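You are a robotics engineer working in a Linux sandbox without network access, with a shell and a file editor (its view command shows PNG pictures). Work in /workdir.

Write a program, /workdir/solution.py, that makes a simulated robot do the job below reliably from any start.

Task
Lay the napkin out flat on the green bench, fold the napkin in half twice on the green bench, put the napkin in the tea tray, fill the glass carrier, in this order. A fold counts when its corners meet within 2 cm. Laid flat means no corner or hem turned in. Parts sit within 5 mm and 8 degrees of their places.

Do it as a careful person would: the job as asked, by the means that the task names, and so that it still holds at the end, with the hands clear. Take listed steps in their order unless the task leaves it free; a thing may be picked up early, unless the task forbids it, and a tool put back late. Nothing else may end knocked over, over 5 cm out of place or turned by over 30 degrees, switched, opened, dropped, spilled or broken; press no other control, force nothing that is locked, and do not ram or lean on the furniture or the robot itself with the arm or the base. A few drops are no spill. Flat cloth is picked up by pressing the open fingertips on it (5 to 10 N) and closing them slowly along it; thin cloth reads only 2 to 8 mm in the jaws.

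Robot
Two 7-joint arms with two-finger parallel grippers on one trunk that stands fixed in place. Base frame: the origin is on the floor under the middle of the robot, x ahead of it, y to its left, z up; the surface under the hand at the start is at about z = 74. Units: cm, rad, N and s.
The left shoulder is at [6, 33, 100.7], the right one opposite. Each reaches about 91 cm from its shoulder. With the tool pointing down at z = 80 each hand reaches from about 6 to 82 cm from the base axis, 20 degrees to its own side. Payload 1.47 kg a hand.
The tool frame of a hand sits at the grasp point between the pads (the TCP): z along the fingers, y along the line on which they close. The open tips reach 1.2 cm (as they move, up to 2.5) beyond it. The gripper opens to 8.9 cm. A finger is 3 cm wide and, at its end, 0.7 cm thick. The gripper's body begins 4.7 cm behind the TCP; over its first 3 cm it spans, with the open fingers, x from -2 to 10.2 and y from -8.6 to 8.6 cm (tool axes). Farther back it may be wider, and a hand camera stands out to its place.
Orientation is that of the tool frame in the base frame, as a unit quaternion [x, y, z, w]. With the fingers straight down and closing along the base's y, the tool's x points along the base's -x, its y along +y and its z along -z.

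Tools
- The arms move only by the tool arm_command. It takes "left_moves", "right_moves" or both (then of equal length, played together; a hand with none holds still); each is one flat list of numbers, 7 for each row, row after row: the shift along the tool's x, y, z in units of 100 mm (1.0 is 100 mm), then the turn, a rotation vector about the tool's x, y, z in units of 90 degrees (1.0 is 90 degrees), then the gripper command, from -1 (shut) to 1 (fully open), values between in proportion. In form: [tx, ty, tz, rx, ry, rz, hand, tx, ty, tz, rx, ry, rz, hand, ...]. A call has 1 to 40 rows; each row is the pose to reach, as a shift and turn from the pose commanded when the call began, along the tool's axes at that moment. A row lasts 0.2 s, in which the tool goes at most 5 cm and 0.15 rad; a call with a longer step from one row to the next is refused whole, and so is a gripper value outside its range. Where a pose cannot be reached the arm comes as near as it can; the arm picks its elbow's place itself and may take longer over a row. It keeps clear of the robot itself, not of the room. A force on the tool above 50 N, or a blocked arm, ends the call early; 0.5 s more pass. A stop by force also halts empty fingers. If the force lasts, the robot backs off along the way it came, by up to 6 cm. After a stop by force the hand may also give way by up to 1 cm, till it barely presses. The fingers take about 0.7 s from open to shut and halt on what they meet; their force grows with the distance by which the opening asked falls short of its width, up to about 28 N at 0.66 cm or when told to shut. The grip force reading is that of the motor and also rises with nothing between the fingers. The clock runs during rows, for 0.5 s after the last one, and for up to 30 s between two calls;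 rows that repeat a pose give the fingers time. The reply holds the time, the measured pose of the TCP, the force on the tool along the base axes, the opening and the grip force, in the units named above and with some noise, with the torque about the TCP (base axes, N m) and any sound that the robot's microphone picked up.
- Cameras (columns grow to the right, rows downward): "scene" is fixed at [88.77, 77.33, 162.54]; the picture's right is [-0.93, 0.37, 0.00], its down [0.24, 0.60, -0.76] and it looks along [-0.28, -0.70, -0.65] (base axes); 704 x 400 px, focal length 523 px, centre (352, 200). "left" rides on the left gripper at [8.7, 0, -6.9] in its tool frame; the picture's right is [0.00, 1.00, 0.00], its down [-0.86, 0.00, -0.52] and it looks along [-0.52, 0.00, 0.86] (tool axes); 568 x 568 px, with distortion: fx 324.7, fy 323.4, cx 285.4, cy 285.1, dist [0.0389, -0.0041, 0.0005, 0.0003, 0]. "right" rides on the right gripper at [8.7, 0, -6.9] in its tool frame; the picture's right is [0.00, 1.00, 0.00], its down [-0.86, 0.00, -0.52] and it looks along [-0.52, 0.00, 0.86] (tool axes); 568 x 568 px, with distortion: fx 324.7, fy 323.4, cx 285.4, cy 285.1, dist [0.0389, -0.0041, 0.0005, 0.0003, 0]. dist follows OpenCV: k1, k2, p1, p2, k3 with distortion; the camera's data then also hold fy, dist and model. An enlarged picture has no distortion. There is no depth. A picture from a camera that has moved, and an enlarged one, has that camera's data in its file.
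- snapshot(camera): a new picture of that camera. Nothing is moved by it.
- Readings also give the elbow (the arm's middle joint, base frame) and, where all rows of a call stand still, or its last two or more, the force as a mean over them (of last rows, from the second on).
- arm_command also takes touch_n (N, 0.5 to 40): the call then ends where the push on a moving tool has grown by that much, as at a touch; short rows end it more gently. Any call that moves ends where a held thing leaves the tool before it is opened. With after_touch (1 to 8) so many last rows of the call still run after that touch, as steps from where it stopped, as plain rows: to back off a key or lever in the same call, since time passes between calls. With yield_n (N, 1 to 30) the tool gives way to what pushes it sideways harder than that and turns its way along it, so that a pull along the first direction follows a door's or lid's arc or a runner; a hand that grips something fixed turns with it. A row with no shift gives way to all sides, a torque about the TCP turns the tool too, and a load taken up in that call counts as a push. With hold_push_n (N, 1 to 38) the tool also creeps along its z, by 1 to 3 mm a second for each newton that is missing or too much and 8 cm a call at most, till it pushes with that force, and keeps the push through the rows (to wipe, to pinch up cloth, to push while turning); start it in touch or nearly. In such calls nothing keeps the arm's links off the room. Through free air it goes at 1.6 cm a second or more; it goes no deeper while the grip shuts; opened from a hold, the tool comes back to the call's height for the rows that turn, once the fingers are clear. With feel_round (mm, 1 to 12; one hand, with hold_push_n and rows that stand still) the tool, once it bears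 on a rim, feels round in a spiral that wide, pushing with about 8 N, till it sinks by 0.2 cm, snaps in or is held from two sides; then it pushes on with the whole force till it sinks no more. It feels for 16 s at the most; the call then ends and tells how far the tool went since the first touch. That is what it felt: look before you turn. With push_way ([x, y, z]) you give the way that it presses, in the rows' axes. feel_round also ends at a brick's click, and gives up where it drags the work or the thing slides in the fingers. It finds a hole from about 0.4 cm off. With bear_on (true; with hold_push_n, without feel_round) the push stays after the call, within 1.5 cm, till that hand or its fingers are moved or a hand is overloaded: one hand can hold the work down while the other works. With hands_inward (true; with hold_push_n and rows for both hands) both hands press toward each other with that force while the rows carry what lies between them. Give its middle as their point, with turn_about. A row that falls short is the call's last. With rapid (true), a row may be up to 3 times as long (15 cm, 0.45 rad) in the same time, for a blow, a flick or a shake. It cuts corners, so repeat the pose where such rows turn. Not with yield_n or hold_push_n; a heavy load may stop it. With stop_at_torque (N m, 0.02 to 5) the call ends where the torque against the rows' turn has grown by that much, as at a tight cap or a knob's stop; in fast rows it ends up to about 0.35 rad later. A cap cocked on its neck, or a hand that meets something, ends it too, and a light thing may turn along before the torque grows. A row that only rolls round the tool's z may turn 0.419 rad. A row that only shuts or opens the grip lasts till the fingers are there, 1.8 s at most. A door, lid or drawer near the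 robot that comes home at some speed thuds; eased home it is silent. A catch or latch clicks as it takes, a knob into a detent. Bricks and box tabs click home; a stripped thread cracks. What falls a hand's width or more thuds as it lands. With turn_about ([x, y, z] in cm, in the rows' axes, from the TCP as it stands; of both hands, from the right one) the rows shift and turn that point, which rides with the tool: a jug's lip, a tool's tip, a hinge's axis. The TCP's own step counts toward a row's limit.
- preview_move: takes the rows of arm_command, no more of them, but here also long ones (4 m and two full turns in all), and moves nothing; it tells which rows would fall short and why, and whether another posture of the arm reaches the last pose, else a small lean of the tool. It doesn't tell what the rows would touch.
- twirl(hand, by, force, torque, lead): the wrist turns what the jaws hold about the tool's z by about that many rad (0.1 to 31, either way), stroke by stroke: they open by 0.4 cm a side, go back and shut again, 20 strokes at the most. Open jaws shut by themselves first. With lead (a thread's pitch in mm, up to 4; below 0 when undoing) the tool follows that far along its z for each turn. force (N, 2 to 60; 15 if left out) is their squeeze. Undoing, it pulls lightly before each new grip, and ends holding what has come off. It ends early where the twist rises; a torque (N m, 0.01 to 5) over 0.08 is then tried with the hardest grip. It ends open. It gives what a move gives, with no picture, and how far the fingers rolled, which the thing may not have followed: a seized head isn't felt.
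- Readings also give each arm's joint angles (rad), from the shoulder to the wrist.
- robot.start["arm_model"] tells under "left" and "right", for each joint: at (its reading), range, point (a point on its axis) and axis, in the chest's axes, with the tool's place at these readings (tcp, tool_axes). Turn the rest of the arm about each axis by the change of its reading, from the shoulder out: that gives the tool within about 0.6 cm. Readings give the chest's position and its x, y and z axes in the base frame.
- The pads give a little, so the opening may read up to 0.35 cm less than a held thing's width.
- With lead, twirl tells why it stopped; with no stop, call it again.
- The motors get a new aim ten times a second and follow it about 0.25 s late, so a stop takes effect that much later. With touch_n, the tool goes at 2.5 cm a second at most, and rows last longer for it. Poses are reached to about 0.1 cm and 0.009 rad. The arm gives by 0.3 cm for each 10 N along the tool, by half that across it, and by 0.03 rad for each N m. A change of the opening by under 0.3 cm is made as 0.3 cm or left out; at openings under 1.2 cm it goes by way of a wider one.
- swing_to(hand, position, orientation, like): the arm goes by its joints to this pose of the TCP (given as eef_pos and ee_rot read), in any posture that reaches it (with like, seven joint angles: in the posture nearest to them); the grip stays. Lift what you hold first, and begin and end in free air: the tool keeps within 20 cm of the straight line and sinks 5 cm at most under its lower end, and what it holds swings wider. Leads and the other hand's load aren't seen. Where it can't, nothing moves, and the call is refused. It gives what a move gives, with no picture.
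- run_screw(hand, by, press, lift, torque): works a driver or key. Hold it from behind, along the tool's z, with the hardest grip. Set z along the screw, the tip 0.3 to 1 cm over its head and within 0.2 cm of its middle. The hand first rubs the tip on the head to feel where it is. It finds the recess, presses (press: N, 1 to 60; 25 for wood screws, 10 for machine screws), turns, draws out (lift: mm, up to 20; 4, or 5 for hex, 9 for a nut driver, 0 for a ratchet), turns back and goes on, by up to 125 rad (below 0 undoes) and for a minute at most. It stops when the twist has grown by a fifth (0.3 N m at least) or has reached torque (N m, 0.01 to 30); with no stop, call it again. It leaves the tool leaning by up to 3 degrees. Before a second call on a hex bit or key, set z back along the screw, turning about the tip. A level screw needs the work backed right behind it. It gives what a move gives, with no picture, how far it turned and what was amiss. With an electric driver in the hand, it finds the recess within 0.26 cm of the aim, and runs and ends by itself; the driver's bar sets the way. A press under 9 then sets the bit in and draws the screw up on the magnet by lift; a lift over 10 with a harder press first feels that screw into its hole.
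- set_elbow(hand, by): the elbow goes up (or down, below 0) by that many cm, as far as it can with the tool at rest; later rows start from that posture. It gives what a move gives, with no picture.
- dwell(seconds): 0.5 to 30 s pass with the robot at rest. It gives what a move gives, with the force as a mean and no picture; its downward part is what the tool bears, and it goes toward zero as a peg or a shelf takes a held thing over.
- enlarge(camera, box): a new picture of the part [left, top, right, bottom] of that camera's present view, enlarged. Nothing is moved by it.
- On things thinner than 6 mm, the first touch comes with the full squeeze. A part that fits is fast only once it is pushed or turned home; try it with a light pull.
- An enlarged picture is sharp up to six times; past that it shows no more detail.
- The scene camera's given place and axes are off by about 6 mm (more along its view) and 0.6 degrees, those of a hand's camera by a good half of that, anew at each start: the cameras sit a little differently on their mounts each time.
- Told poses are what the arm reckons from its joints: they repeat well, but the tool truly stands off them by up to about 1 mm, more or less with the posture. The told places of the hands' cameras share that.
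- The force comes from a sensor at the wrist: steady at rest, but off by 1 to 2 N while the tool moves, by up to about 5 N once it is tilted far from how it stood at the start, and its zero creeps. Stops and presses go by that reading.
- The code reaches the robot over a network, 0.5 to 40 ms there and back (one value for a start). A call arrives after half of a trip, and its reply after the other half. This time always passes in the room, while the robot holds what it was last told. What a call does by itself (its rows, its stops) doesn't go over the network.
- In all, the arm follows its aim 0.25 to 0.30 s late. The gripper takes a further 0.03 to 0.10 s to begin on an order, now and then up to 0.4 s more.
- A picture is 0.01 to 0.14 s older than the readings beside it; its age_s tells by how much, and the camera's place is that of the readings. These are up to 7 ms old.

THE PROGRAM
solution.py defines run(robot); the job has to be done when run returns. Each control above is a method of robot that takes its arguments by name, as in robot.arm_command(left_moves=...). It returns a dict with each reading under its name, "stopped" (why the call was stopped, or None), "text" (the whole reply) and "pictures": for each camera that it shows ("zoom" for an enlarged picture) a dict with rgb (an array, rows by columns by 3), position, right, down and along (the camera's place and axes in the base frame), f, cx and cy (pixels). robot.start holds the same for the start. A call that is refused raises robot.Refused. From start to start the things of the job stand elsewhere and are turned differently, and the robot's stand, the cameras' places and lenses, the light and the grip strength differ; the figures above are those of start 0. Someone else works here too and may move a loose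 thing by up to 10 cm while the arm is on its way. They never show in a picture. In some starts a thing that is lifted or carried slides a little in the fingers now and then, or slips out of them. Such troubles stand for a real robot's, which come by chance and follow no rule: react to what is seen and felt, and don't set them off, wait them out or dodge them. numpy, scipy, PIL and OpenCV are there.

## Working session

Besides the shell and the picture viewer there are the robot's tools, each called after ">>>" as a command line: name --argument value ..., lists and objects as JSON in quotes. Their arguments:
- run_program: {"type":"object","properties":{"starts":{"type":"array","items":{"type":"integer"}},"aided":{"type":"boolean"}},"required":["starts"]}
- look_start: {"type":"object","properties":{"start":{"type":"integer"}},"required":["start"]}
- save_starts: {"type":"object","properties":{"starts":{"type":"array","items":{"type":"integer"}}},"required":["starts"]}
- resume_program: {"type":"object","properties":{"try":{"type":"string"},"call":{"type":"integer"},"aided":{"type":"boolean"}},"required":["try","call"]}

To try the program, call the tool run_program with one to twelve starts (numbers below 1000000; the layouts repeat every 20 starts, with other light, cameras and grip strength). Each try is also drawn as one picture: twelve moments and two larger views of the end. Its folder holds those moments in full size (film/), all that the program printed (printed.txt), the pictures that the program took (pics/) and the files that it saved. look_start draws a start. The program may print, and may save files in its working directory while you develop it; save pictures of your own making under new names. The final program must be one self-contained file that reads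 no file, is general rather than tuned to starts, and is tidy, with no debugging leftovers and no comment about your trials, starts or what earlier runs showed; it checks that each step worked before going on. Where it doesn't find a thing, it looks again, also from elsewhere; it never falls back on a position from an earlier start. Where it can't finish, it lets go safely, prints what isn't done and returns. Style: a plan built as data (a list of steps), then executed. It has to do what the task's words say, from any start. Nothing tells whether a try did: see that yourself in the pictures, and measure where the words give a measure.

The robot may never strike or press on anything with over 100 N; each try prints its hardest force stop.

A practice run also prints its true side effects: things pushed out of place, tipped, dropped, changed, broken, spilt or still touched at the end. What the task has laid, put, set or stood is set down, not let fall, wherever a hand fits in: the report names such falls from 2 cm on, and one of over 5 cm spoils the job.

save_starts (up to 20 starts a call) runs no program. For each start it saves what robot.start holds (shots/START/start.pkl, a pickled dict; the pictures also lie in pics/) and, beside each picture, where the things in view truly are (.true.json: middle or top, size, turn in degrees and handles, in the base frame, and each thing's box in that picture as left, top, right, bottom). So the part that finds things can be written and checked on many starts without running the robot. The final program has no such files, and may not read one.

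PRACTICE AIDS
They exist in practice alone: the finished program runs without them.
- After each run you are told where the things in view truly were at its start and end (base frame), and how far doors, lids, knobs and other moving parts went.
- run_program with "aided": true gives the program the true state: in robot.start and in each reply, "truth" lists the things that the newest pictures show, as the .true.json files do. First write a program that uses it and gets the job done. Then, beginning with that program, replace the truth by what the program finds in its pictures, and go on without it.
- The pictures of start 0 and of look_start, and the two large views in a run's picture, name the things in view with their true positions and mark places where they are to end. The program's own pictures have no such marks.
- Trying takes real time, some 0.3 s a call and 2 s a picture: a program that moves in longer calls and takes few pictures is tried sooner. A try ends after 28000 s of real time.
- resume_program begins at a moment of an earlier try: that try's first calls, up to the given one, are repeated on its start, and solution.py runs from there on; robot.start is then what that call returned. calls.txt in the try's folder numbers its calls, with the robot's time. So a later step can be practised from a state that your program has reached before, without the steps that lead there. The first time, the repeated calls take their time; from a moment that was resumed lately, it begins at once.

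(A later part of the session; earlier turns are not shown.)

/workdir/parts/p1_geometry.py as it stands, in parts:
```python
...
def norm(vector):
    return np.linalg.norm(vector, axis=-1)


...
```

```bash
cd /workdir; cat parts/p3_cloth.py parts/p6_bench.py
```

```text
# ---------------------------------------------------------------- the napkin in a picture
@dataclass(eq=False)
class Tip:
    """A place on the napkin's outline where a hand could pinch it."""
    xy: np.ndarray
    hems: tuple             # headings of the outline from there, the anticlockwise one first
    cramped: tuple = (0, 0)  # for each hem, how far the outline strays from it where a pinch would be
    match: float = 0.0      # how well the checks there fit a corner of the napkin
    stripes: tuple = (0, 0)  # for each hem of that corner, 1 if it carries a stripe
    missing: float = None   # at a spread napkin's corner, how far the cloth stays short of it
    shared: int = None      # at a folded napkin's corner, the hem that leads to the other corner to be taken

    @property
    def is_corner(self):
        return self.match > 0.78

    @property
    def doubt(self):
        """0 for a clean corner of the napkin, more for one that is rumpled or turned in."""
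        return min(4.0, 15 * max(0.0, 0.93 - self.match)) + 2 * max(0.0, (self.missing or 0.0) - 0.5)

    @property
    def opening(self):
        return (self.hems[1] - self.hems[0]) % 360

    @property
    def outward(self):
        return self.hems[0] + self.opening / 2 + 180


@dataclass
class Weave:
    """Tells where the points of a smooth layer of the napkin lie, from the crossings of its stripes."""
    fit: RBFInterpolator
    found: np.ndarray       # the crossings that were found, in cm along the stripes
    origin: np.ndarray = None

    @property
    def is_complete(self):
        return len(self.found) >= 95 and np.allclose(np.ptp(self.found, axis=0), 9 * CHECK)

    @property
    def margins(self):
        """With the origin in the napkin's middle: how far its far and left hems lie beyond their last stripes."""
        return self.origin + NAPKIN / 2 - self.found.max(0)

    def at(self, points):
        """The places of points, given in cm along the stripes from the origin, ahead and to the left."""
        return self.fit(self.origin + np.reshape(points, (-1, 2))).reshape(np.shape(points))


class Cloth:
    """The napkin as one map shows it: its mask, outline and tips."""

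    def __init__(self, chart, front=0.0):
        self.chart = chart
        warm = (chart.blur(chart.pale, 0.08) > 0.065) & (chart.blur(chart.red - chart.blue, 0.08) > 0.04)
        red = chart.blur(chart.red, 0.15)
        dots = (red > 0.34) & (red - chart.blur(red, 1.0) > 0.08) & (chart.light > -1.2) & chart.seen
        mask = warm & (chart.light > -1.1) & chart.seen & (chart.grid[..., 0] > front)
        mask = ndimage.binary_opening(mask & (chart.distance(dots) < 4.0), iterations=2)
        self.mask = largest_patch(mask, dots)
        self.area = self.mask.sum() * chart.cell ** 2
        self.found = self.area > 25 and dots[self.mask].mean() > 0.02
        if self.found:
            self.centre = chart.grid[self.mask].mean(0)
            self.outline = chart.outline(self.mask)
            fingers = (chart.light < -0.9) & (chart.blur(chart.blue - chart.red, 0.2) < 0.25)
            hidden = np.pad(~chart.seen[1:-1, 1:-1], 1, constant_values=True)
            hidden |= ndimage.binary_opening(fingers & ~self.mask, iterations=round(0.6 / chart.cell))
            self.whole = chart.distance(hidden)[self.mask].min() > 0.4

    def tips(self):
        """The pointed places of the outline."""
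        line = self.outline
        ahead, behind = np.roll(line, -16, 0) - line, np.roll(line, 16, 0) - line
        angle = (heading(behind) - heading(ahead)) % 360
        sharpest = angle == ndimage.minimum_filter1d(angle, 21, mode="wrap")
        return [self.tip(index) for index in np.flatnonzero(sharpest & (angle < 140))]

    def edges(self):
        """Places all along the outline."""
        return [self.plain_tip(index) for index in range(0, len(self.outline), 30)]

    def corners(self):
        """Where the hems of a spread-out napkin meet or would meet, anticlockwise from near left."""
        line, tips, corners = self.outline, self.tips(), []
        box = cv2.boxPoints(cv2.minAreaRect(line.astype(np.float32)))
        for way in sorted(heading(box - box.mean(0)), key=lambda way: (way - 90) % 360):
            index = (line @ unit(way)).argmax()
            arms = [line[(index + side * np.arange(45, 125)) % len(line)] for side in (1, -1)]
            ways = np.array([arm[40:].mean(0) - arm[:40].mean(0) for arm in arms])
            point = crossing(arms[0].mean(0), ways[0], arms[1].mean(0), ways[1])
            tip = min(tips, key=lambda tip: norm(tip.xy - point) - 2 * tip.match, default=None)
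            missing = max(0.0, (point - line[index]) @ unit(way))
            if tip is None or (not tip.is_corner and missing > 1.0) or norm(tip.xy - point) > 3:
                tip = self.plain_tip(norm(line - point).argmin())
            if tip.match < 0.85 and missing < 1.6:
                tip = replace(tip, xy=point, cramped=(0, 0))
            hems = tip.hems if tip.match > 0.9 else tuple(heading(ways))
            corners.append(replace(tip, hems=hems, missing=missing))
        return corners

    def checks(self, way, inset=0.0):
        """The checks of the top layer, followed outward from the middle; None if they are not regular."""
        red = self.chart.blur(self.chart.red, 0.3)
        peaks = (red == ndimage.maximum_filter(red, round(2.2 / self.chart.cell))) & (red > 0.3)
        dots = cKDTree(self.chart.grid[peaks & (self.chart.distance(~self.mask) > inset)])
        if dots.n < 12:
            return None
        steps = CHECK * np.mgrid[-6:7, -6:7].reshape(2, -1).T
        places = dots.data[dots.query(self.centre)[1]] + steps @ unit(self.frame(way)[1] + np.array([0, 90]))
        for ring in (1, 2, 3, 4, 5, 6, 6, 6):
            gap, index = dots.query(places)
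            near = (gap < 1.1) & (np.abs(steps).max(1) < (ring + 0.5) * CHECK)
            if near.sum() < 7:
                return None
            fit = RBFInterpolator(steps[near], dots.data[index[near]], smoothing=5)
            places = fit(steps)
        return Weave(fit, steps[near])

    @cached_property
    def weave(self):
        """The weave of a spread-out napkin, with the origin in its middle; None if it is not all in sight."""
        weave = self.checks(0)
        if weave is None or not weave.is_complete:
            return None
        # Of two opposite hems, one carries a stripe.
        middles = square((weave.found.min(0) + weave.found.max(0)) / 2, 0, (CHECK - STRIPE) / 2)
        return replace(weave, origin=middles[norm(weave.fit(middles) - self.centre).argmin()])

    def top_layer(self, way, margins, size):
        """The weave of a folded napkin's top layer, with the origin in the corner ahead and to the left."""
        weave = self.checks(way, 1.8)
        if weave is None:
            return None
        middle = weave.found.mean(0)
        place = weave.fit(middle[None])[0]
        rough = middle + size - [self.depth(place, self.frame(way)[1] + turn) for turn in (180, 270)]
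        return replace(weave, origin=rough + wrap(margins - rough, CHECK))

    def frame(self, way):
        """The middle, the turn (near to way) and the two sizes of the napkin, taken as a rectangle."""
        turn = way + wrap(cv2.minAreaRect(self.outline.astype(np.float32))[2] - way, 90)
        axes = unit(turn + np.array([0, 90]))
        low, high = np.percentile(self.outline @ axes.T, (9, 91), axis=0)
        return (low + high) / 2 @ axes, turn, high - low

    def ends_of_side(self, way):
        """The two ends of that side of the napkin which faces a way, the right one first."""
        middle, turn, size = self.frame(way)
        axes, ends = unit(turn + np.array([0, 90])), []
        for side in (-1, 1):
            local = (self.outline - middle) @ axes.T * (1, side)
            short = size / 2 - local
            ahead, aside = (np.median(local[(np.abs(short[:, 1 - k] - 3.5) < 2) & (local[:, k] > 0), k]) for k in (0, 1))
            ends.append(middle + (ahead, side * aside) @ axes)
        return np.array(ends)

    def depth(self, point, way):
        """How far the outline lies from a point within it, going one way."""
        local = (self.outline - point) @ unit(way + np.array([0, 90])).T
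        return np.median(local[(local[:, 0] > 0) & (np.abs(local[:, 1]) < 4), 0])

    def stray(self):
        """How far corners and hems lie from where the weave of a spread-out napkin puts them."""
        weave = self.weave if self.area > 0.95 * NAPKIN ** 2 else None
        if weave is None:
            return np.inf
        corners = square(0, 0, NAPKIN / 2)
        places = weave.at(np.linspace(corners, np.roll(corners, 1, 0), 30))
        stray = cKDTree(self.outline).query(places)[0]
        for tip in self.tips():     # a corner that shows all its checks is not turned in
            stray -= 0.6 * (tip.match > 0.9) * (norm(places - tip.xy) < 3)
        trace("   weave", len(weave.found), "area", self.area / NAPKIN ** 2, "corners", stray[0], "hems", stray[3:-3].max(0))  # DBG
        return stray.max()

    def plain_tip(self, index):
        """The tip at an outline point, with the ways that the outline takes from there."""
        line = self.outline
        arms = [line[(index + way * np.arange(4, 64)) % len(line)] - line[index] for way in (1, -1)]
        hems = [heading(arm[20:40].mean(0) - arm[:15].mean(0)) for arm in arms]
        return Tip(line[index], tuple(hems), tuple(np.abs(arm @ unit(hem + 90)).mean()
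                                                    for arm, hem in zip(arms, hems)))

    def tip(self, index):
        """Fit the checks beside an outline point to each kind of corner that the napkin has."""
        line = self.outline
        arms = [line[(index + way * np.arange(4, 24)) % len(line)] for way in (1, -1)]
        ways = np.array([arm[10:].mean(0) - arm[:10].mean(0) for arm in arms])
        ways /= norm(ways)[:, None]
        tip = self.plain_tip(index)
        if not 45 < (heading(ways[1]) - heading(ways[0])) % 360 < 130:
            return tip
        point = crossing(arms[0].mean(0), ways[0], arms[1].mean(0), ways[1])
        if norm(point - tip.xy) < 0.6:
            tip.xy = point
        steps = np.arange(0.2, 3.9, 0.2)
        u, v = (axis.ravel() for axis in np.meshgrid(steps, steps))
        u, v = u[u + v < 6.0], v[u + v < 6.0]
        sides = [np.array([scale * unit(heading(way) + turn) for scale in (0.78, 0.9, 1.0, 1.08)
                           for turn in (-8, 0, 8)]) for way in ways]
        points = (tip.xy + u[:, None] * sides[0][:, None, None]
                  + v[:, None] * sides[1][None, :, None]).reshape(-1, len(u), 2)
        tone = np.interp(self.chart.sample(self.chart.red, points), (0.15, 0.31, 0.6), (0, 1, 2))
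        tone -= tone.mean(1, keepdims=True)
        for first, second in itertools.product((0, 1), repeat=2):
            pattern = stripe_share(u, first) + stripe_share(v, second)
            pattern -= pattern.mean()
            match = (tone @ pattern / (norm(tone) * norm(pattern) + 1e-9)).max()
            if match > tip.match:
                tip.match, tip.stripes = match, (second, first)
        return tip


def stripe_share(distance, hem_is_striped):
    """1 on a stripe and 0 between stripes, at a distance from a hem."""
    middle = STRIPE / 2 if hem_is_striped else CHECK - STRIPE / 2
    return np.clip((STRIPE / 2 - np.abs(wrap(distance - middle, CHECK))) / 0.3 + 0.5, 0, 1)


# ---------------------------------------------------------------- what stands where
class Bench:
    """Finds the things on the bench and remembers where they were last seen."""

    def __init__(self, arms):
        self.arms = arms
        self.napkin = self.tray = self.carrier = None
        self.glasses = []           # those that stand on the bench
        self.filled = set()         # the rings of the carrier that hold one
        self.front = 0.0            # x of the bench's front edge
        self.strays = []            # where the last view seemed to show a thing out of place
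        self.known = False          # whether all this is up to date

    def posts(self, without=None):
        """Everything that a hand must keep clear of, as upright cylinders."""
        posts = [(*glass, GLASS_RADIUS, GLASS_RIM) for glass in self.glasses if glass is not without]
        posts += [(*ring, FLOOR_RADIUS, RING_HEIGHT + WIRE) for ring in ring_places(self.carrier)]
        posts += [(*ring_places(self.carrier)[ring], GLASS_RADIUS, GLASS_RIM + SEAT) for ring in self.filled]
        posts.append((*self.carrier[:2], 1.5, HANDLE_TOP - 0.3))
        corners = square(self.tray[:2], self.tray[2], TRAY_HALF - 0.4)
        for a, b in zip(corners, np.roll(corners, 1, 0)):
            posts += [(*point, 0.55, TRAY_RIM) for point in np.linspace(a, b, 26)[1:-1]]
        return np.array(posts)

    def surface(self, xy):
        """The height of what lies under a place."""
        return TRAY_FLOOR if square_distance(xy, self.tray[:2], self.tray[2], TRAY_HALF) < 0 else BENCH

    def view_pose(self, hand, centre, height, yaw):
        """The pose, if any, that has the camera this high over a place and the fingers beside it."""
        for tilt in (16, 22, 10, 4):
            pose = Pose(0, 0, 0, yaw, *(-tilt * unit(yaw)))
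            eye = at_height(centre + 0.01 * height * (tilt - 16) * unit(yaw), BENCH + height)
            pose = Pose(*(eye - pose.axes @ CAMERA), yaw, *pose.lean)
            if within_reach(hand, pose):
                return pose
        return None

    def view(self, hand, centre, height, yaws):
        """Look down on a place, from the first of the yaws that the arm reaches, else from nearer."""
        arms, other = self.arms, HANDS[hand == "left"]
        if not arms.holds(other) and norm(arms.pose(other).xy - centre) < 28:
            arms.park(other)
        for back, yaw in itertools.product(range(0, 30, 3), yaws):
            pose = self.view_pose(hand, centre - back * unit(bearing(hand, centre)), height, yaw)
            if pose is None or arms.holds(other) and gap_between({hand: pose, other: arms.pose(other)}) < 6:
                continue
            if arms.travel({hand: pose.but(grip=0.0) if arms.holds(hand) else pose}):
                return arms.look(hand)
        raise Failure("no view of the bench could be reached")

    def handy_yaws(self, hand, yaws=(90, 180, 270)):
        return sorted(yaws, key=lambda yaw: abs(yaw - self.arms.pose(hand).yaw))

    def survey(self):
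        """Find everything from several sides, and from that the errors of the hands' cameras."""
        scene = View(self.arms.robot.start["pictures"]["scene"])
        middle = np.array([50.0, -15.0])
        cloth = Cloth(Map(scene, middle, 45, BENCH + 2, cell=0.25))
        heap = cloth.centre if cloth.found else middle
        tray, carrier = find_tray(scene, middle, 70), find_carrier(scene, middle, 45)
        tray = heap - (0, 30) if tray is None else tray[:2]
        carrier = heap + (0, 30) if carrier is None else carrier[:2]
        trace("scene", heap, tray, carrier)  # DBG
        self.napkin = heap if self.napkin is None else self.napkin
        self.arms.aside["right"] = tray[1] - 4
        beside = np.array([(self.front_in(scene, heap) + carrier[0]) / 2, carrier[1]])
        tour = [("left", beside, 36, 45), ("left", carrier, 24, 150), ("left", beside, 36, 260)]
        turns = self.handy_yaws("right", (70, 270))
        tour += [("right", tray, 42, turns[0]), ("right", (tray + heap) / 2, 30, 180),
                 ("right", heap + (0, 6), 45, turns[1])]
        search = [("left", np.array([x, y]), 45, 180) for x, y in ((33, 15), (33, 0), (58, 20), (58, 0))]
        search += [("right", np.array([x, y]), 45, 180) for x, y in ((45, -55), (58, -35), (45, -15))]
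        views = []
        for count, (hand, centre, height, yaw) in enumerate(tour + search, 1):
            views.append((hand, self.view(hand, centre, height, [yaw, 180])))
            if count >= len(tour) and self.take_stock(views):
                self.known = True
                return
        raise Failure("the tray, the carrier or the glasses were not found")

    def take_stock(self, views):
        """Calibrate the cameras on these views and note what they show. True if nothing is missing."""
        trays, carriers = ([find(view, view.place[:2], 35) for _, view in views] for find in (find_tray, find_carrier))
        trays, carriers = borne_out(trays), borne_out(carriers)
        if trays is None or carriers is None:
            return False
        self.arms.mounts = calibrate([(hand, view, landmarks(view, tray, carrier))
                                      for (hand, view), tray, carrier in zip(views, trays, carriers)])
        views = [View(view.picture, self.arms.mounts[hand]) for hand, view in views]
        trays, carriers = ([pose for view, rough in zip(views, roughs) if rough is not None
                            and (pose := find(view, rough[:2], 25)) is not None]
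                           for find, roughs in ((find_tray, trays), (find_carrier, carriers)))
        if not trays or not carriers:
            return False
        self.tray = trays[0]
        self.note_carrier(carriers[0])
        seen = np.reshape([glass for view in views for glass in find_glasses(view, view.place[:2], 35)
                           if norm(glass - ring_places(self.carrier)).min() > 4.5], (-1, 2))
        self.glasses = []
        for glass in seen:
            same = seen[norm(seen - glass) < 1]
            if len(same) > 1 and all(norm(glass - known) > 4 for known in self.glasses):
                self.glasses.append(same.mean(0))
        self.front = min(self.front_in(view, view.place[:2]) for view in views)
        trace("stock", self.arms.mounts, "rms %.3f" % calibrate.rms, self.tray, self.carrier, self.glasses, self.front)  # DBG
        return len(self.glasses) + len(self.filled) >= 4

    def front_in(self, view, near):
        """The least x at which a view shows the green bench."""
        chart = Map(view, near, 40, cell=0.5)
        green = ndimage.binary_opening(bare_bench(chart), iterations=2)
        return chart.grid[largest_patch(green, green)][:, 0].min(initial=near[0])

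    def note_carrier(self, pose):
        """Note the carrier's pose, with its rings numbered as before. Returns whether it has stayed put."""
        old = pose if self.carrier is None else self.carrier
        self.carrier = np.array([*pose[:2], old[2] + wrap(pose[2] - old[2], 90)])
        return norm(ring_places(self.carrier) - ring_places(old)).max() < 2

    def shows_stray(self, view):
        """Follow the tray in a view. Returns whether it seems to show a glass or the carrier in a new place."""
        near = view.place[:2]
        tray, carrier = find_tray(view, near), find_carrier(view, near, 35)
        if tray is not None and norm(tray[:2] - self.tray[:2]) > 0.6:
            trace("   tray now", tray, self.tray)  # DBG
            self.tray = tray
        known, before = np.vstack([*self.glasses, ring_places(self.carrier)]), self.strays
        # Seen aslant, the foot of a glass can pass for its mouth.
        self.strays = [glass for glass in find_glasses(view, near, 35)
                       if 1.5 + 0.2 * norm(glass - near) < norm(glass - known).min() < 12]
        if carrier is not None and 1.5 < norm(carrier[:2] - self.carrier[:2]) < 15:
            self.strays.append(carrier[:2])
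        if self.strays: trace("   strays", self.strays, near)  # DBG
        if any(norm(place - other) < 1.5 for place in self.strays for other in before):
            raise Moved("a glass or the carrier has been moved")
        return bool(self.strays)

    def see_napkin(self, hand="right", whole=True, height=45.0, z=BENCH + 0.2):
        """The napkin as seen from above, whole if it can be."""
        best = None
        for attempt, shift in enumerate([(0, 0), (0, 0), (8, 0), (-8, 0), (0, -20), (0, 20)]):
            order = np.roll(self.handy_yaws(hand), -attempt)
            view = self.view(hand, self.napkin + shift, height + 3 * min(attempt, 2), order)
            if self.shows_stray(view) and attempt == 0:
                continue
            cloth = Cloth(Map(view, view.place[:2], 40, z, cell=0.2))
            if cloth.found:
                self.napkin = (cloth.outline.min(0) + cloth.outline.max(0)) / 2
                cloth = Cloth(Map(view, self.napkin, 28, z), self.front + 1.5)
                trace_cloth(cloth)  # DBG
                if cloth.found and (cloth.whole or not whole):
                    return cloth
                if cloth.found and best is not None:
                    return max(best, cloth, key=lambda seen: seen.area)
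                best = cloth if cloth.found else None
        raise Failure("the napkin was not found")

    def see_both_ways(self, height, z, aside=(0, 0)):
        """The napkin from above with the hand turned two opposite ways, so that the camera's errors cancel."""
        views = [self.view("right", self.napkin + aside, height, [yaw]) for yaw in self.handy_yaws("right", (90, 270))]
        try:
            for view in views:
                self.shows_stray(view)
        except Moved:
            self.survey()
        cloths = [Cloth(Map(view, self.napkin, 26, z), self.front + 1.5) for view in views]
        if not all(cloth.found for cloth in cloths):
            raise Failure("the napkin is no longer where it lay")
        for cloth in cloths: trace_cloth(cloth, "both")  # DBG
        return cloths

    def free_spot(self):
        """The centre and turn at which the flat napkin has most room and is well in reach."""
        posts = self.posts()
        nearest = max(32.0, self.front + 3.0) + NAPKIN / 2
        margins = posts[:, 2] + 0.8 * (posts[:, 3] > TRAY_RIM)

        def merit(spot):
            room = (square_distance(posts[:, :2], spot[:2], spot[2], NAPKIN / 2) - margins).min()
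            return min(room, 2 + 0.2 * (room - 2)) - 0.1 * (spot[0] - nearest) - 0.04 * abs(spot[2])

        spots = itertools.product(nearest + np.arange(0, 4, 1.5),
                                  np.arange(self.tray[1] + 24, self.tray[1] + 48, 0.25), range(-10, 11, 2))
        spot = max(map(np.array, spots), key=merit)
        return spot[:2], spot[2]
```

```bash
cd /workdir; cat parts/p7_pinch.py parts/p2_view.py; cat dev/dbg.py; cat dev/short.py
```

```text
# ---------------------------------------------------------------- pinching cloth
PINCH = 3.2                         # opening of the jaws for a pinch at a corner: a wider pleat turns the hem in
SPREAD = 0.6                        # the jaws open this much wider to draw the pleat flat again
ALONG, INSIDE = 2.2, 1.6            # the middle of that pinch: along one hem, and in from it
LEANS = sorted(range(-42, 43, 7), key=abs)


@dataclass(eq=False)
class Hold:
    """How a hand takes the napkin: its pose with the open fingertips on the cloth."""
    pose: Pose
    cost: float = 0.0
    tip: Tip = None
    way: float = None       # heading of the finger that moves; None if both close on the middle
    trail: float = 0.0      # how far the fingers lean back along the cloth as they lay it down

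    @property
    def pleat(self):
        return self.pose.grip / 2

    def outward(self, pose):
        """The way in which the moving finger opens when the hand is at a pose."""
        return np.zeros(2) if self.way is None else unit(self.way + pose.yaw - self.pose.yaw)

    def with_jaws(self, pose, grip):
        """A pose with the jaws opened or shut."""
        return pose.but(xy=pose.xy + self.outward(pose) * (grip - pose.grip) / 2, grip=grip)

    def carried_to(self, pose):
        """The hold after the shut hand has carried it to a pose."""
        turn, pose = pose.yaw - self.pose.yaw, self.with_jaws(pose, self.pose.grip)
        tip = replace(self.tip, xy=pose.tip[:2] + turned(self.tip.xy - self.pose.tip[:2], turn),
                      hems=tuple(hem + turn for hem in self.tip.hems))
        return Hold(pose, 0.0, tip, self.way + turn)


class Fingers:
    """Pinches pleats in the napkin, and lets them go again."""

    def __init__(self, arms, bench):
        self.arms, self.bench = arms, bench

    def pressing(self, hand, xy, yaw, grip, leans=LEANS, play=2.0):
        """The most upright hold, if any, with both fingertips on the bench or in the tray and room for the hand."""
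        posts, holds, tray = self.bench.posts(), [], self.bench.tray
        fingers = xy + np.linspace(-0.5, 0.5, 5)[:, None] * (grip + 1.4) * unit(yaw + 90)
        outside = square_distance(fingers, tray[:2], tray[2], TRAY_HALF)
        if outside.min() < 0 and outside.max() > -1:
            return None
        yaw = bearing(hand, xy) + (yaw - bearing(hand, xy)) % 360
        for lean in leans:
            pose = Pose(0, 0, 0, yaw, *(lean * unit(yaw)), grip).over(0, self.bench.surface(xy)).tip_at(xy)
            ends = [pose.but(xy=pose.xy + side * play * unit(yaw + 90)) for side in (1, -1)]
            if len(holds) < 3 and all(within_reach(hand, end) for end in ends + [pose.over(6)]):
                room = min(clearance(pose, posts), distance_from(posts, arm_points(hand, pose)) - 4.5)
                holds.append(Hold(pose, abs(lean) / 20 + 2 * max(0.0, 1.0 - room) if room > 0.25 else np.inf))
        best = min(holds, key=lambda hold: hold.cost, default=None)
        return best if best and np.isfinite(best.cost) else None

    def options(self, hand, tip):
        """The ways for a hand to pinch a tip, with the jaws closing along one of its hems."""
        holds, wider = [], 0.0 if tip.is_corner or tip.missing is not None else 1.3
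        for side, turn in itertools.product((0, 1), (90, 270)):
            hem = tip.hems[side]
            xy = tip.xy + (ALONG + 0.8 * wider) * unit(hem) + INSIDE * unit(hem + 90 - 180 * side)
            hold = self.pressing(hand, xy, hem + 180 + turn, PINCH + wider)
            if hold:
                cost = hold.cost + abs(hold.pose.yaw - 150) / 400 + 2 * tip.cramped[side]
                holds.append(Hold(hold.pose, cost, tip, hem + 180))
        return holds

    def aim(self, hand, hold):
        """The hold corrected by a close look, or None if the cloth is no longer there."""
        if hold.tip.shared is not None:     # the outline may be that of a lower layer
            return hold
        cloth = Cloth(Map(self.arms.look(hand), hold.tip.xy, 12, BENCH + 0.2, cell=0.06))
        trace_cloth(cloth, "aim", [hold.tip.xy, hold.pose.tip[:2]])  # DBG
        if not cloth.found:
            return None
        tips = [tip for tip in cloth.tips() if tip.is_corner
                and norm(tip.xy - hold.tip.xy) < (2.5 if tip.match > 0.9 else 1.2)]
        places = np.array([tip.xy for tip in tips]) if tips else cloth.outline
        shift = places[norm(places - hold.tip.xy).argmin()] - hold.tip.xy
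        trace("   aim", hand, shift, [round(t.match, 2) for t in tips])  # DBG
        if norm(shift) > 2.5:
            return None
        if not tips:        # an edge that stands off the bench shows aside
            shift = shift * (0.0 if hold.tip.is_corner else 0.5)
        aimed = replace(hold, tip=replace(hold.tip, xy=hold.tip.xy + shift),
                        pose=hold.pose.but(xy=hold.pose.xy + shift))
        return aimed if clearance(aimed.pose, self.bench.posts()) > 0.15 else hold

    def approach(self, holds):
        """Bring the hands over their holds."""
        return self.arms.travel({hand: hold.pose.over(5.5) for hand, hold in holds.items()})

    def touch_down(self, poses, thickness=0.05):
        """Set the fingertips on the cloth. Returns the poses that the hands then have, or None."""
        if self.arms.move({hand: pose.raised(1.4) for hand, pose in poses.items()},
                          {**{hand: pose.raised(thickness) for hand, pose in poses.items()}, "step": 0.5}):
            return None
        return {hand: self.arms.pose(hand) for hand in poses}

    def pinch(self, holds):
        """Press the fingertips on the cloth, close them and lift a little. Returns the holds that took."""
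        arms, down = self.arms, self.touch_down({hand: hold.pose for hand, hold in holds.items()})
        if down:
            shut = {hand: holds[hand].with_jaws(pose, 0.0) for hand, pose in down.items()}
            arms.move({**down, "rows": 3}, {**shut, "rows": 4}, hold_push_n=7)
        arms.move({hand: arms.pose(hand).raised(2.5) for hand in holds}, step=1.5)
        trace("   lifted", [arms.width(h) for h in holds])  # DBG
        weak = {hand: arms.pose(hand).but(grip=2.0) for hand in holds if arms.holds(hand) and arms.width(hand) < 0.1}
        if weak:
            arms.move({**weak, "rows": 2})
        return self.still_held(holds)

    def gather(self, holds):
        """Pinch several layers at once. The jaws shut off the bench, or they would squeeze the lowest one out."""
        arms, down = self.arms, self.touch_down({hand: hold.pose for hand, hold in holds.items()}, 0.25)

        def raked(hand, share):
            grip = between(down[hand].grip, 1.8, share)
            return holds[hand].with_jaws(down[hand], grip).raised(tip_length(grip) - tip_length(down[hand].grip))

        if down:
            arms.move(*({hand: raked(hand, share) for hand in holds}
                        for share in (0, 0, 0, 0.15, 0.3, 0.45, 0.6, 0.8, 1, 1)), hold_push_n=9)
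            trace_gaps("   gathered %s" % [(arms.width(h), arms.force(h)[2]) for h in holds])  # DBG
            arms.move({hand: arms.pose(hand).raised(0.5 + 0.03 * arms.force(hand)[2]) for hand in holds})
            arms.move({hand: arms.pose(hand).but(grip=0.0).over(0.4, self.bench.surface(hold.pose.tip[:2]))
                       for hand, hold in holds.items()})
            trace_gaps("   shut %s" % [arms.width(h) for h in holds])  # DBG
        return self.still_held(holds)

    def still_held(self, holds):
        return {hand: hold for hand, hold in holds.items() if self.arms.holds(hand)}

    def iron(self, holds, pull=0.0):
        """Press the pleats on the bench and open the fingers on them, which draws them flat; then pull."""
        arms = self.arms
        arms.move({hand: arms.pose(hand).over(0.1, self.bench.surface(arms.pose(hand).tip[:2])) for hand in holds},
                  step=0.8)
        down = {hand: arms.pose(hand) for hand in holds}
        spread = {hand: hold.with_jaws(down[hand], hold.pose.grip + SPREAD).but(z=down[hand].z - 0.25)
                  for hand, hold in holds.items()}
        pulled = {hand: pose.but(xy=pose.xy + pull * holds[hand].outward(pose)) for hand, pose in spread.items()}
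        arms.move({**down, "rows": 2}, {**spread, "rows": 4}, {**pulled, "step": 0.9}, hold_push_n=4)
        trace("   ironed", [(arms.pose(h).z, arms.force(h)) for h in holds])  # DBG
        arms.move({hand: arms.pose(hand).over(5) for hand in holds}, step=2.0)

    def stroke(self, strokes, push=4.0):
        """Press shut fingers on the cloth and slide it, each hand from one place to another."""
        poses = {}
        for hand, (start, end) in strokes.items():
            holds = [self.pressing(hand, start, yaw, 0.0) for yaw in range(0, 360, 30)]
            holds = [hold for hold in holds if hold and clearance(hold.pose.tip_at(end), self.bench.posts()) > 0.25]
            if holds:
                poses[hand] = min(holds, key=lambda hold: hold.cost + abs(hold.pose.yaw - 150) / 100).pose
        trace("   stroke", {h: (strokes[h][1] - strokes[h][0], p.numbers[3:6]) for h, p in poses.items()})  # DBG
        arms = self.arms
        if poses and arms.travel({hand: pose.over(4) for hand, pose in poses.items()}):
            down = self.touch_down(poses)
            if down:
                arms.move({**down, "rows": 3}, {**{hand: pose.tip_at(strokes[hand][1]) for hand, pose in down.items()},
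                                                "step": 0.8}, hold_push_n=push)
                trace("   stroked", [arms.force(h) for h in poses])  # DBG
            arms.move({hand: arms.pose(hand).raised(3) for hand in poses}, step=1.5)

    def give_up(self):
        """Lower whatever cloth is still held as far as there is room, and let it go."""
        arms, low = self.arms, {}
        for hand in filter(arms.holds, HANDS):
            pose, posts = arms.pose(hand), self.bench.posts()
            low[hand] = next((pose.over(height) for height in (1, 3, 6, 10, 15)
                              if clearance(pose.over(height).but(grip=3), posts) > 1), pose)
        if low:
            arms.move(low, step=3.0)
            arms.move({**{hand: arms.pose(hand).but(grip=3.0) for hand in low}, "rows": 2})


# ---------------------------------------------------------------- pictures
class View:
    """A picture and its camera; mount is the camera's error (shift in cm, turn in degrees)."""

    def __init__(self, picture, mount=np.zeros(6)):
        self.picture = picture
        told = np.array([picture["right"], picture["down"], picture["along"]], float)
        self.place = np.array(picture["position"], float) + mount[:3] @ told
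        self.axes = Rotation.from_rotvec(mount[3:], degrees=True).as_matrix() @ told

    def pixels(self, points):
        """Where points of the room show in the picture (column, row)."""
        picture = self.picture
        local = (points - self.place) @ self.axes.T
        depth = np.maximum(local[..., 2], 0.1)
        x, y = local[..., 0] / depth, local[..., 1] / depth
        if picture.get("dist") is not None:
            k1, k2, p1, p2, k3 = picture["dist"]
            r2 = np.minimum(x * x + y * y, 3.0)
            gain = 1 + r2 * (k1 + r2 * (k2 + r2 * k3))
            x, y = (x * gain + 2 * p1 * x * y + p2 * (r2 + 2 * x * x),
                    y * gain + p1 * (r2 + 2 * y * y) + 2 * p2 * x * y)
        return np.stack([x * picture["f"] + picture["cx"],
                         y * picture.get("fy", picture["f"]) + picture["cy"]], -1)


class Map:
    """A view redrawn as seen from straight above, true to scale at one height."""

    def __init__(self, view, centre, half, z=BENCH, cell=0.1):
        self.view, self.z, self.cell = view, z, cell
        self.origin = np.asarray(centre, float) - half
        steps = np.arange(0, 2 * half, cell)
        self.grid = self.origin + np.stack(np.meshgrid(steps, steps), -1)
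        pixels = view.pixels(at_height(self.grid, z)).astype(np.float32)
        rgb = view.picture["rgb"].astype(np.float32)
        self.seen = ((pixels > 1) & (pixels < np.array(rgb.shape[1::-1]) - 2)).all(-1)
        rgb = cv2.remap(cv2.GaussianBlur(rgb, (0, 0), 0.6), pixels[..., 0], pixels[..., 1],
                        cv2.INTER_LINEAR, borderMode=cv2.BORDER_REPLICATE)
        self.rgb = rgb  # DBG
        logs = np.log(rgb + 4)
        red, blue = logs[..., 0] - logs[..., 1], logs[..., 2] - logs[..., 1]
        green = self.seen & (0.65 * red + 0.35 * blue < -0.04) & (blue < 0.12) & (rgb[..., 1] > 50)
        if green.mean() < 0.01:
            green = np.ones_like(green)
        # Colours are taken relative to the bench, which cancels the light and the colour cast.
        self.red, self.blue = red - np.median(red[green]), blue - np.median(blue[green])
        self.pale = 0.65 * self.red + 0.35 * self.blue      # the same in sun and in shade
        self.light = logs[..., 1] - np.median(logs[..., 1][green])

    def sample(self, image, xy):
        index = np.moveaxis((np.asarray(xy) - self.origin) / self.cell, -1, 0)[::-1]
        return ndimage.map_coordinates(image, index, np.float32, order=1, mode="nearest")

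    def lifted(self, xy, z):
        """Where points at height z show in this map, and by what factor they are enlarged."""
        eye = self.view.place
        scale = (eye[2] - self.z) / (eye[2] - z)
        return eye[:2] + (xy - eye[:2]) * scale, scale

    def blur(self, image, size):
        return cv2.GaussianBlur(image.astype(np.float32), (0, 0), size / self.cell)

    def distance(self, mask):
        """Distance of every cell from the mask."""
        return cv2.distanceTransform((~mask).astype(np.uint8), cv2.DIST_L2, 5) * self.cell

    def outline(self, mask):
        """The outer edge of a mask, anticlockwise, with a point every millimetre."""
        contours, _ = cv2.findContours(mask.astype(np.uint8), cv2.RETR_EXTERNAL,
                                       cv2.CHAIN_APPROX_NONE)
        contour = max(contours, key=cv2.contourArea)
        if cv2.contourArea(contour, oriented=True) < 0:
            contour = contour[::-1]
        points = ndimage.gaussian_filter1d(contour[:, 0] * self.cell, 1.2, axis=0, mode="wrap")
        points = np.vstack([points, points[:1]]) + self.origin
        length = np.r_[0, np.cumsum(norm(np.diff(points, axis=0)))]
        even = np.arange(0, length[-1], 0.1)
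        return np.stack([np.interp(even, length, column) for column in points.T], -1)


def largest_patch(mask, weight):
    """The connected part of the mask that holds the most weight, with its holes filled."""
    labels, count = ndimage.label(mask)
    if count == 0:
        return mask
    sums = ndimage.sum(weight, labels, np.arange(1, count + 1))
    return ndimage.binary_fill_holes(labels == 1 + np.argmax(sums))


import time as _time, pickle as _pickle
np.set_printoptions(precision=2,suppress=True,linewidth=220)
_T0=_time.time(); DBG={'n':0,'robot':None,'truth':None,'t':0,'call':0}
def trace(*a):
    import re
    line=' '.join(['%.0f'%DBG['t']]+[str(v) for v in a])
    line=re.sub(r'np.float\d+\(([^)]*)\)',r'\1',line).replace('array(','').replace('])',']').replace("'",'')
    line=re.sub(r'(\d\.\d\d)\d+',r'\1',re.sub(r' +',' ',line)).replace('[ ','[').replace(' ,',',').replace(' ]',']')
    with open('log.txt','a') as f: print(line,file=f)
def truth(name='napkin'):
    return [t for t in DBG['truth'] or [] if t['name']==name]
def own():
    t=truth(); return np.array(t[0]['own_corners']) if t else None
def trace_move(arms,goal):
    r=arms.reading; DBG['t']=r['time_s']
    odd=[l[:200] for l in r['text'].split('\n') if 'short' in l or 'sound' in l]
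    with open('moves.txt','a') as f:
        print(DBG['call'],'%.1f'%r['time_s'],'real %.0f'%(_time.time()-_T0),*[f"{h[0]} {arms.pose(h).numbers[:6].round(1)} w{arms.width(h)} F{r[h+'_wrist_force']} J{np.degrees(r[h+'_joint angles']).round().astype(int)}" for h in goal],r['stopped'] or '',*odd,file=f)
    if odd or r['stopped'] and not ('as was asked' in r['stopped'] and min(g.z for g in goal.values())>100): trace('   !!',(r['stopped'] or '')[:90],*odd,*[g.numbers for g in goal.values()])
def trace_truth(tag):
    t=truth()
    if t: trace(tag,'call',DBG['call'],'truth',t[0]['own_corners'],t[0]['lies_open'],t[0]['top_z'])
def save(im,tag):
    DBG['n']+=1; cv2.putText(im,'%d %s t%.0f c%d'%(DBG['n'],tag,DBG['t'],DBG['call']),(4,im.shape[0]-6),0,0.5,(255,255,255),1,cv2.LINE_AA); cv2.imwrite('d%02d_%s.jpg'%(DBG['n'],tag),im)
def trace_cloth(c,tag='top',extra=()):
    save(draw_cloth(c,truth=own(),extra=extra),tag)
    if tag=='top': trace_truth('   seen area %.0f whole %s'%(c.area,c.found and c.whole))
class Spy:
    def __init__(s,robot): s._r=robot; s.Refused=robot.Refused; s.start=robot.start; DBG['truth']=robot.start.get('truth'); DBG['t']=robot.start.get('time_s',0)
    def __getattr__(s,k):
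        def call(**kw):
            DBG['call']+=1
            o=getattr(s._r,k)(**kw)
            if o.get('truth'):
                names={t['name'] for t in o['truth']}
                for t in o['truth']:
                    old=[u for u in DBG.setdefault('seen',[]) if u['name']==t['name']]
                    if t['name']!='napkin' and 'centre' in t and not any(norm(np.subtract(u['centre'],t['centre']))<0.7 for u in old):
                        if len(old)>=(4 if 'glass' == t['name'][-5:] else 1) and t['centre'][2]<81: trace('   MOVED',t['name'],t['centre'],t.get('tilt'),'call',DBG['call'])
                        DBG['seen'].append(t)
                DBG['truth']=o['truth']+[t for t in DBG['truth'] or [] if t['name'] not in names]
            return o
        return call
def trace_gaps(tag):
    C=own()
    if C is None: return
    D=norm(C[:,None]-C)
    trace(tag,'call',DBG['call'],C.tolist(),truth()[0]['lies_open'],truth()[0]['top_z'],'pairs',np.sort(D[np.triu_indices(4,1)])[[0,1,5]])
def trace_fold(tag,c,way):
    trace_gaps(tag); trace('   frame',*c.frame(way),'area %.3f'%(c.area/NAPKIN**2),'mid',[t['centre'] for t in truth()])
    save(draw_cloth(Cloth(Map(c.chart.view,c.centre,20 if tag=='fold1' else 14,c.chart.z,cell=0.08 if tag=='fold1' else 0.056)),tips=[],truth=own()),tag)
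def dump_views(tag,cloths,way,margins=None):
    DBG['v']=DBG.get('v',0)+1
    _pickle.dump(dict(tag=tag,way=way,margins=margins,exp=dict(EXP),t=DBG['t'],own=own(),truth=truth(),views=[({**c.chart.view.picture,'rgb':cv2.imencode('.png',c.chart.view.picture['rgb'])[1]},c.chart.view.place,c.chart.view.axes,c.centre,c.chart.z) for c in cloths]),open('views%02d_%s.pkl'%(DBG['v'],tag),'wb'))
import sys,re
run=sys.argv[1]
for s in sys.argv[2].split(','):
    out=[]
    for l in open(f'/workdir/runs/{run}_start{s}/log.txt'):
        t=l.split()[0]; w=l.split()
        if ' seen area' in l: out.append('['+(l.split(']] ')[-1].split()[0] if ']]' in l else '?')+']')
        elif ' holds ' in l: out.append('h%.0f/%s/%s'%(float(w[2]),w[3].split('.')[0],w[4][0]))
        elif 'lifted' in l: out.append(l.split('lifted ')[1].strip().replace(' ','').replace('0.','.')[1:-1])
        elif 'taut' in l: out.append('t%.0f'%float(w[2]))
        elif ' kite ' in l: out.append('K')
        elif w[1] in('fold1','fold2','tray') and 'pairs' in l: out.append(w[1].upper()+l.split('pairs')[1].strip())
        elif ' weave ' in l: out.append('W%.1f'%max(map(float,re.findall(r'\d+\.\d*',l.split('corners')[1]))))
        elif '!!' in l and 'changed by as much' not in l: out.append('!!('+l.split('!!')[1].strip()[:70]+')')
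        elif 'UNFOLD' in l or 'MOVED' in l or 'DONE lay' in l or 'FAIL' in l or 'refused' in l or 'no route' in l: out.append('<'+l.strip()[:70]+'>')
    print(s+':',' '.join(out))
```

```bash
cd /workdir; cat > dev/f1.py <<'E'
import sys,re,glob,numpy as np,ast
np.set_printoptions(precision=1,suppress=True,linewidth=200)
def C_of(l):
    m=re.search(r'\[\[.*?\]\]',l); return np.array(ast.literal_eval(m.group(0)))[:,:2]
for d in sorted(sum([glob.glob(g) for g in sys.argv[1:]],[])):
    exp='';flat=None;lays=0;out=[]
    for l in open(d+'/log.txt'):
        w=l.split()
        if len(w)<2: continue
        if w[1]=='EXP': exp=re.sub(r'until: \S+|hem2: \S+|aside3: \S+|open3: \S+|[{}]','',l.split('EXP')[1]).strip()
        if ' taut ' in l: lays+=1
        if w[1]=='FLAT' : flat=C_of(l)
        if 'hung way' in l: way=float(w[3]); hung=C_of(l)
        if w[1]=='landed' and w[2]=='call': land=C_of(l)
        if w[1]=='fold1' and 'pairs' in l and flat is not None:
            C=C_of(l); u=np.array([np.cos(np.radians(way+180)),np.sin(np.radians(way+180))]); v=np.array([-u[1],u[0]]); A=np.array([u,v]).T
            F=(flat-flat.mean(0))@A; idx={('f' if p[0]>0 else 'n')+('l' if p[1]>0 else 'r'):i for i,p in enumerate(F)}
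            if len(idx)<4: continue
            sk=np.linalg.norm(flat[idx['nl']]-flat[idx['fr']])-np.linalg.norm(flat[idx['nr']]-flat[idx['fl']])
            g=lambda C:np.r_[(C[idx['fl']]-C[idx['nl']])@A,(C[idx['fr']]-C[idx['nr']])@A]
            print(d[5:],w[0],'lays',lays,'fl=%d nl=%d'%(idx['fl'],idx['nl']),'skew %.1f'%sk,'hung',g(hung),'land',g(land),'end',g(C),exp)
E
python3 dev/f1.py 'runs/074_*' ; echo; python3 dev/f1.py 'runs/053_*'; ls runs | cut -c1-3 | uniq -c | tail -30
```

```text
074_start103 412 lays 8 fl=1 nl=2 skew 0.1 hung [ 0.3 -1.5  3.7 -3.4] land [ 1.5 -1.8 -0.4 -1.7] end [ 1.4 -1.8 -0.5 -1.7] shift1: 0.6, shift2: 0.35,  dskew: 0.6,
074_start103 556 lays 10 fl=1 nl=2 skew -0.8 hung [ 0.2 -0.5  2.1 -1.5] land [ 0.3 -0.8  0.5 -0.9] end [ 0.3 -0.8  0.7 -0.8] shift1: 0.3, shift2: 0.35,  dskew: 0,
074_start105 156 lays 1 fl=3 nl=0 skew -1.6 hung [ 1.1 -2.8  3.6 -2.2] land [ 1.1 -2.1  0.9 -1.8] end [ 1.2 -2.1  0.7 -1.8] shift1: 0.6, shift2: 0.35,  dskew: -0.6,
074_start106 153 lays 1 fl=3 nl=0 skew -1.0 hung [ 1.5 -2.2  1.  -0.1] land [-0.2 -0.8 -0.1 -0.4] end [-0.1 -0.8 -0.1 -0.4] shift1: 0.6, shift2: -0.15,  dskew: 0.6,
074_start106 382 lays 3 fl=1 nl=2 skew -1.6 hung [1.4 0.6 0.5 0.3] land [-2.4  0.6 -0.4  0.6] end [-1.9  0.5 -0.4  0.7] shift1: 0.6, shift2: -0.15,  dskew: -0.6,
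074_start107 289 lays 4 fl=3 nl=0 skew 0.2 hung [ 0.2 -1.3  2.5 -0.9] land [ 0.6 -1.5  0.5 -1. ] end [ 0.6 -1.5  0.5 -1. ] shift1: 0.3, shift2: 0.35,  dskew: 0.6,
074_start108 673 lays 9 fl=3 nl=0 skew 0.1 hung [ 5.6 -4.8  1.8  0.8] land [-5.4 -1.9 -2.5  0.9] end [-5.4 -2.  -2.4  0.9] shift1: 0.3, shift2: 0.35,  dskew: -0.6,
074_start113 367 lays 5 fl=3 nl=0 skew 0.4 hung [ 0.4 -0.9  0.2 -0.5] land [-0.7 -0.6  1.2  0.1] end [-0.6 -0.6  0.8 -0.1] shift1: 0.3, shift2: 0.35,  dskew: 0.6,
074_start117 181 lays 1 fl=3 nl=0 skew -1.5 hung [ 0.7 -2.7  1.8 -0.6] land [-1.  -1.   0.8 -0.4] end [-1.5 -0.7  0.2 -0.3] shift1: 0.3, shift2: -0.15,  dskew: -0.6,
074_start120 485 lays 6 fl=1 nl=0 skew -1.1 hung [ 0.4 -1.3  1.3  0.2] land [-2.8 -0.5 -2.8  0.4] end [-3.  -0.6 -3.1  0.4] shift1: 0.6, shift2: -0.15,  dskew: -0.6,
074_start120 606 lays 7 fl=1 nl=0 skew -0.5 hung [ 1.2 -2.3  5.2  1.2] land [-0.9 -1.8  6.1  1.4] end [-0.8 -1.8  6.   1.7] shift1: 0.6, shift2: 0.35,  dskew: -0.6,
074_start120 807 lays 10 fl=0 nl=3 skew 0.5 hung [ 2.9  1.5  2.  -0.9] land [ 2.4 -1.1 -2.8 -1.1] end [ 2.6 -1.7 -2.8 -1.1] shift1: 0.6, shift2: -0.15,  dskew: 0,

053_start100 185 lays 1 fl=2 nl=3 skew -0.3 hung [0.  0.2 1.8 1.2] land [0.1 0.3 0.1 0.6] end [0.1 0.3 0.2 0.6] tries: 9,  shift1: 0.0, shift2: 0.0,  push2: 10,  skew: 0.6
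053_start81 168 lays 1 fl=2 nl=3 skew -0.1 hung [ 0.1 -0.1  1.4  1.3] land [ 0.1 -0.  -0.   0.9] end [ 0.1 -0.  -0.   0.9] tries: 9,  shift1: 0.0, shift2: 0.0,  push2: 10,  skew: 0.6
053_start81 500 lays 5 fl=3 nl=0 skew -0.3 hung [ 0.1 -0.9  1.8 -0.9] land [ 0.2 -0.8  0.2 -0.3] end [ 0.2 -0.8  0.1 -0.3] tries: 9,  shift1: 0.0, shift2: 0.0,  push2: 8,  skew: 0.6
053_start82 468 lays 9 fl=2 nl=3 skew 0.7 hung [1.9 0.2 3.6 0.1] land [0.9 0.1 2.7 0.2] end [0.9 0.  2.7 0.2] tries: 9,  shift1: 0.0, shift2: 0.0,  push2: 10,  skew: 0.6
053_start84 272 lays 2 fl=3 nl=0 skew 0.0 hung [ 2.8 -0.3  0.9  0.2] land [ 1.1 -0.6  2.1  0. ] end [ 0.5 -0.6  2.3  0.1] tries: 9,  shift1: 0.0, shift2: 0.0,  push2: 8,  skew: 0.6
053_start86 506 lays 8 fl=0 nl=1 skew 1.0 hung [ 3.4 -0.7  0.7  0.4] land [ 0.9 -0.4  0.3  0.4] end [ 0.9 -0.4  0.3  0.4] tries: 9,  shift1: 0.0, shift2: 0.0,  push2: 10,  skew: 0.6
053_start94 330 lays 4 fl=2 nl=3 skew 0.8 hung [ 1.9 -0.3  0.6  0.9] land [ 0.8 -0.7  0.4  0.1] end [ 0.8 -0.7  0.4  0.1] tries: 9,  shift1: 0.0, shift2: 0.0,  push2: 8,  skew: 0.6
053_start95 275 lays 3 fl=3 nl=0 skew 0.5 hung [ 2.9 -1.1  1.5 -0.6] land [-0.1 -0.9  0.1 -0.4] end [-0.2 -0.8  0.1 -0.3] tries: 9,  shift1: 0.0, shift2: 0.0,  push2: 10,  skew: 0.6
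053_start97 147 lays 1 fl=2 nl=3 skew 0.4 hung [0.7 0.  1.8 1.8] land [ 0.3  0.  -0.   0.5] end [ 0.4  0.  -0.   0.5] tries: 9,  shift1: 0.0, shift2: 0.0,  push2: 10,  skew: 0.6
053_start97 557 lays 5 fl=3 nl=0 skew -0.2 hung [ 0.6 -1.3  1.4 -0.6] land [-0.1 -0.6  0.1  0.1] end [-0.2 -0.7  0.   0. ] tries: 9,  shift1: 0.0, shift2: 0.0,  push2: 8,  skew: 0.6
053_start99 154 lays 1 fl=3 nl=0 skew -0.3 hung [ 3.5  0.3  1.5 -0.8] land [0.1 0.3 2.  0.2] end [0.1 0.4 2.6 0.7] tries: 9,  shift1: 0.0, shift2: 0.0,  push2: 10,  skew: 0.6
      1 045
      1 046
      1 047
      1 048
      1 049
      1 050
      1 051
      1 052
     12 053
      1 054
      1 055
      1 056
      1 057
      1 058
      1 059
      1 060
      1 061
      1 062
      1 063
      1 064
      1 065
      1 066
      1 067
      1 068
      1 069
      1 070
      1 071
      1 072
      1 073
     12 074
```

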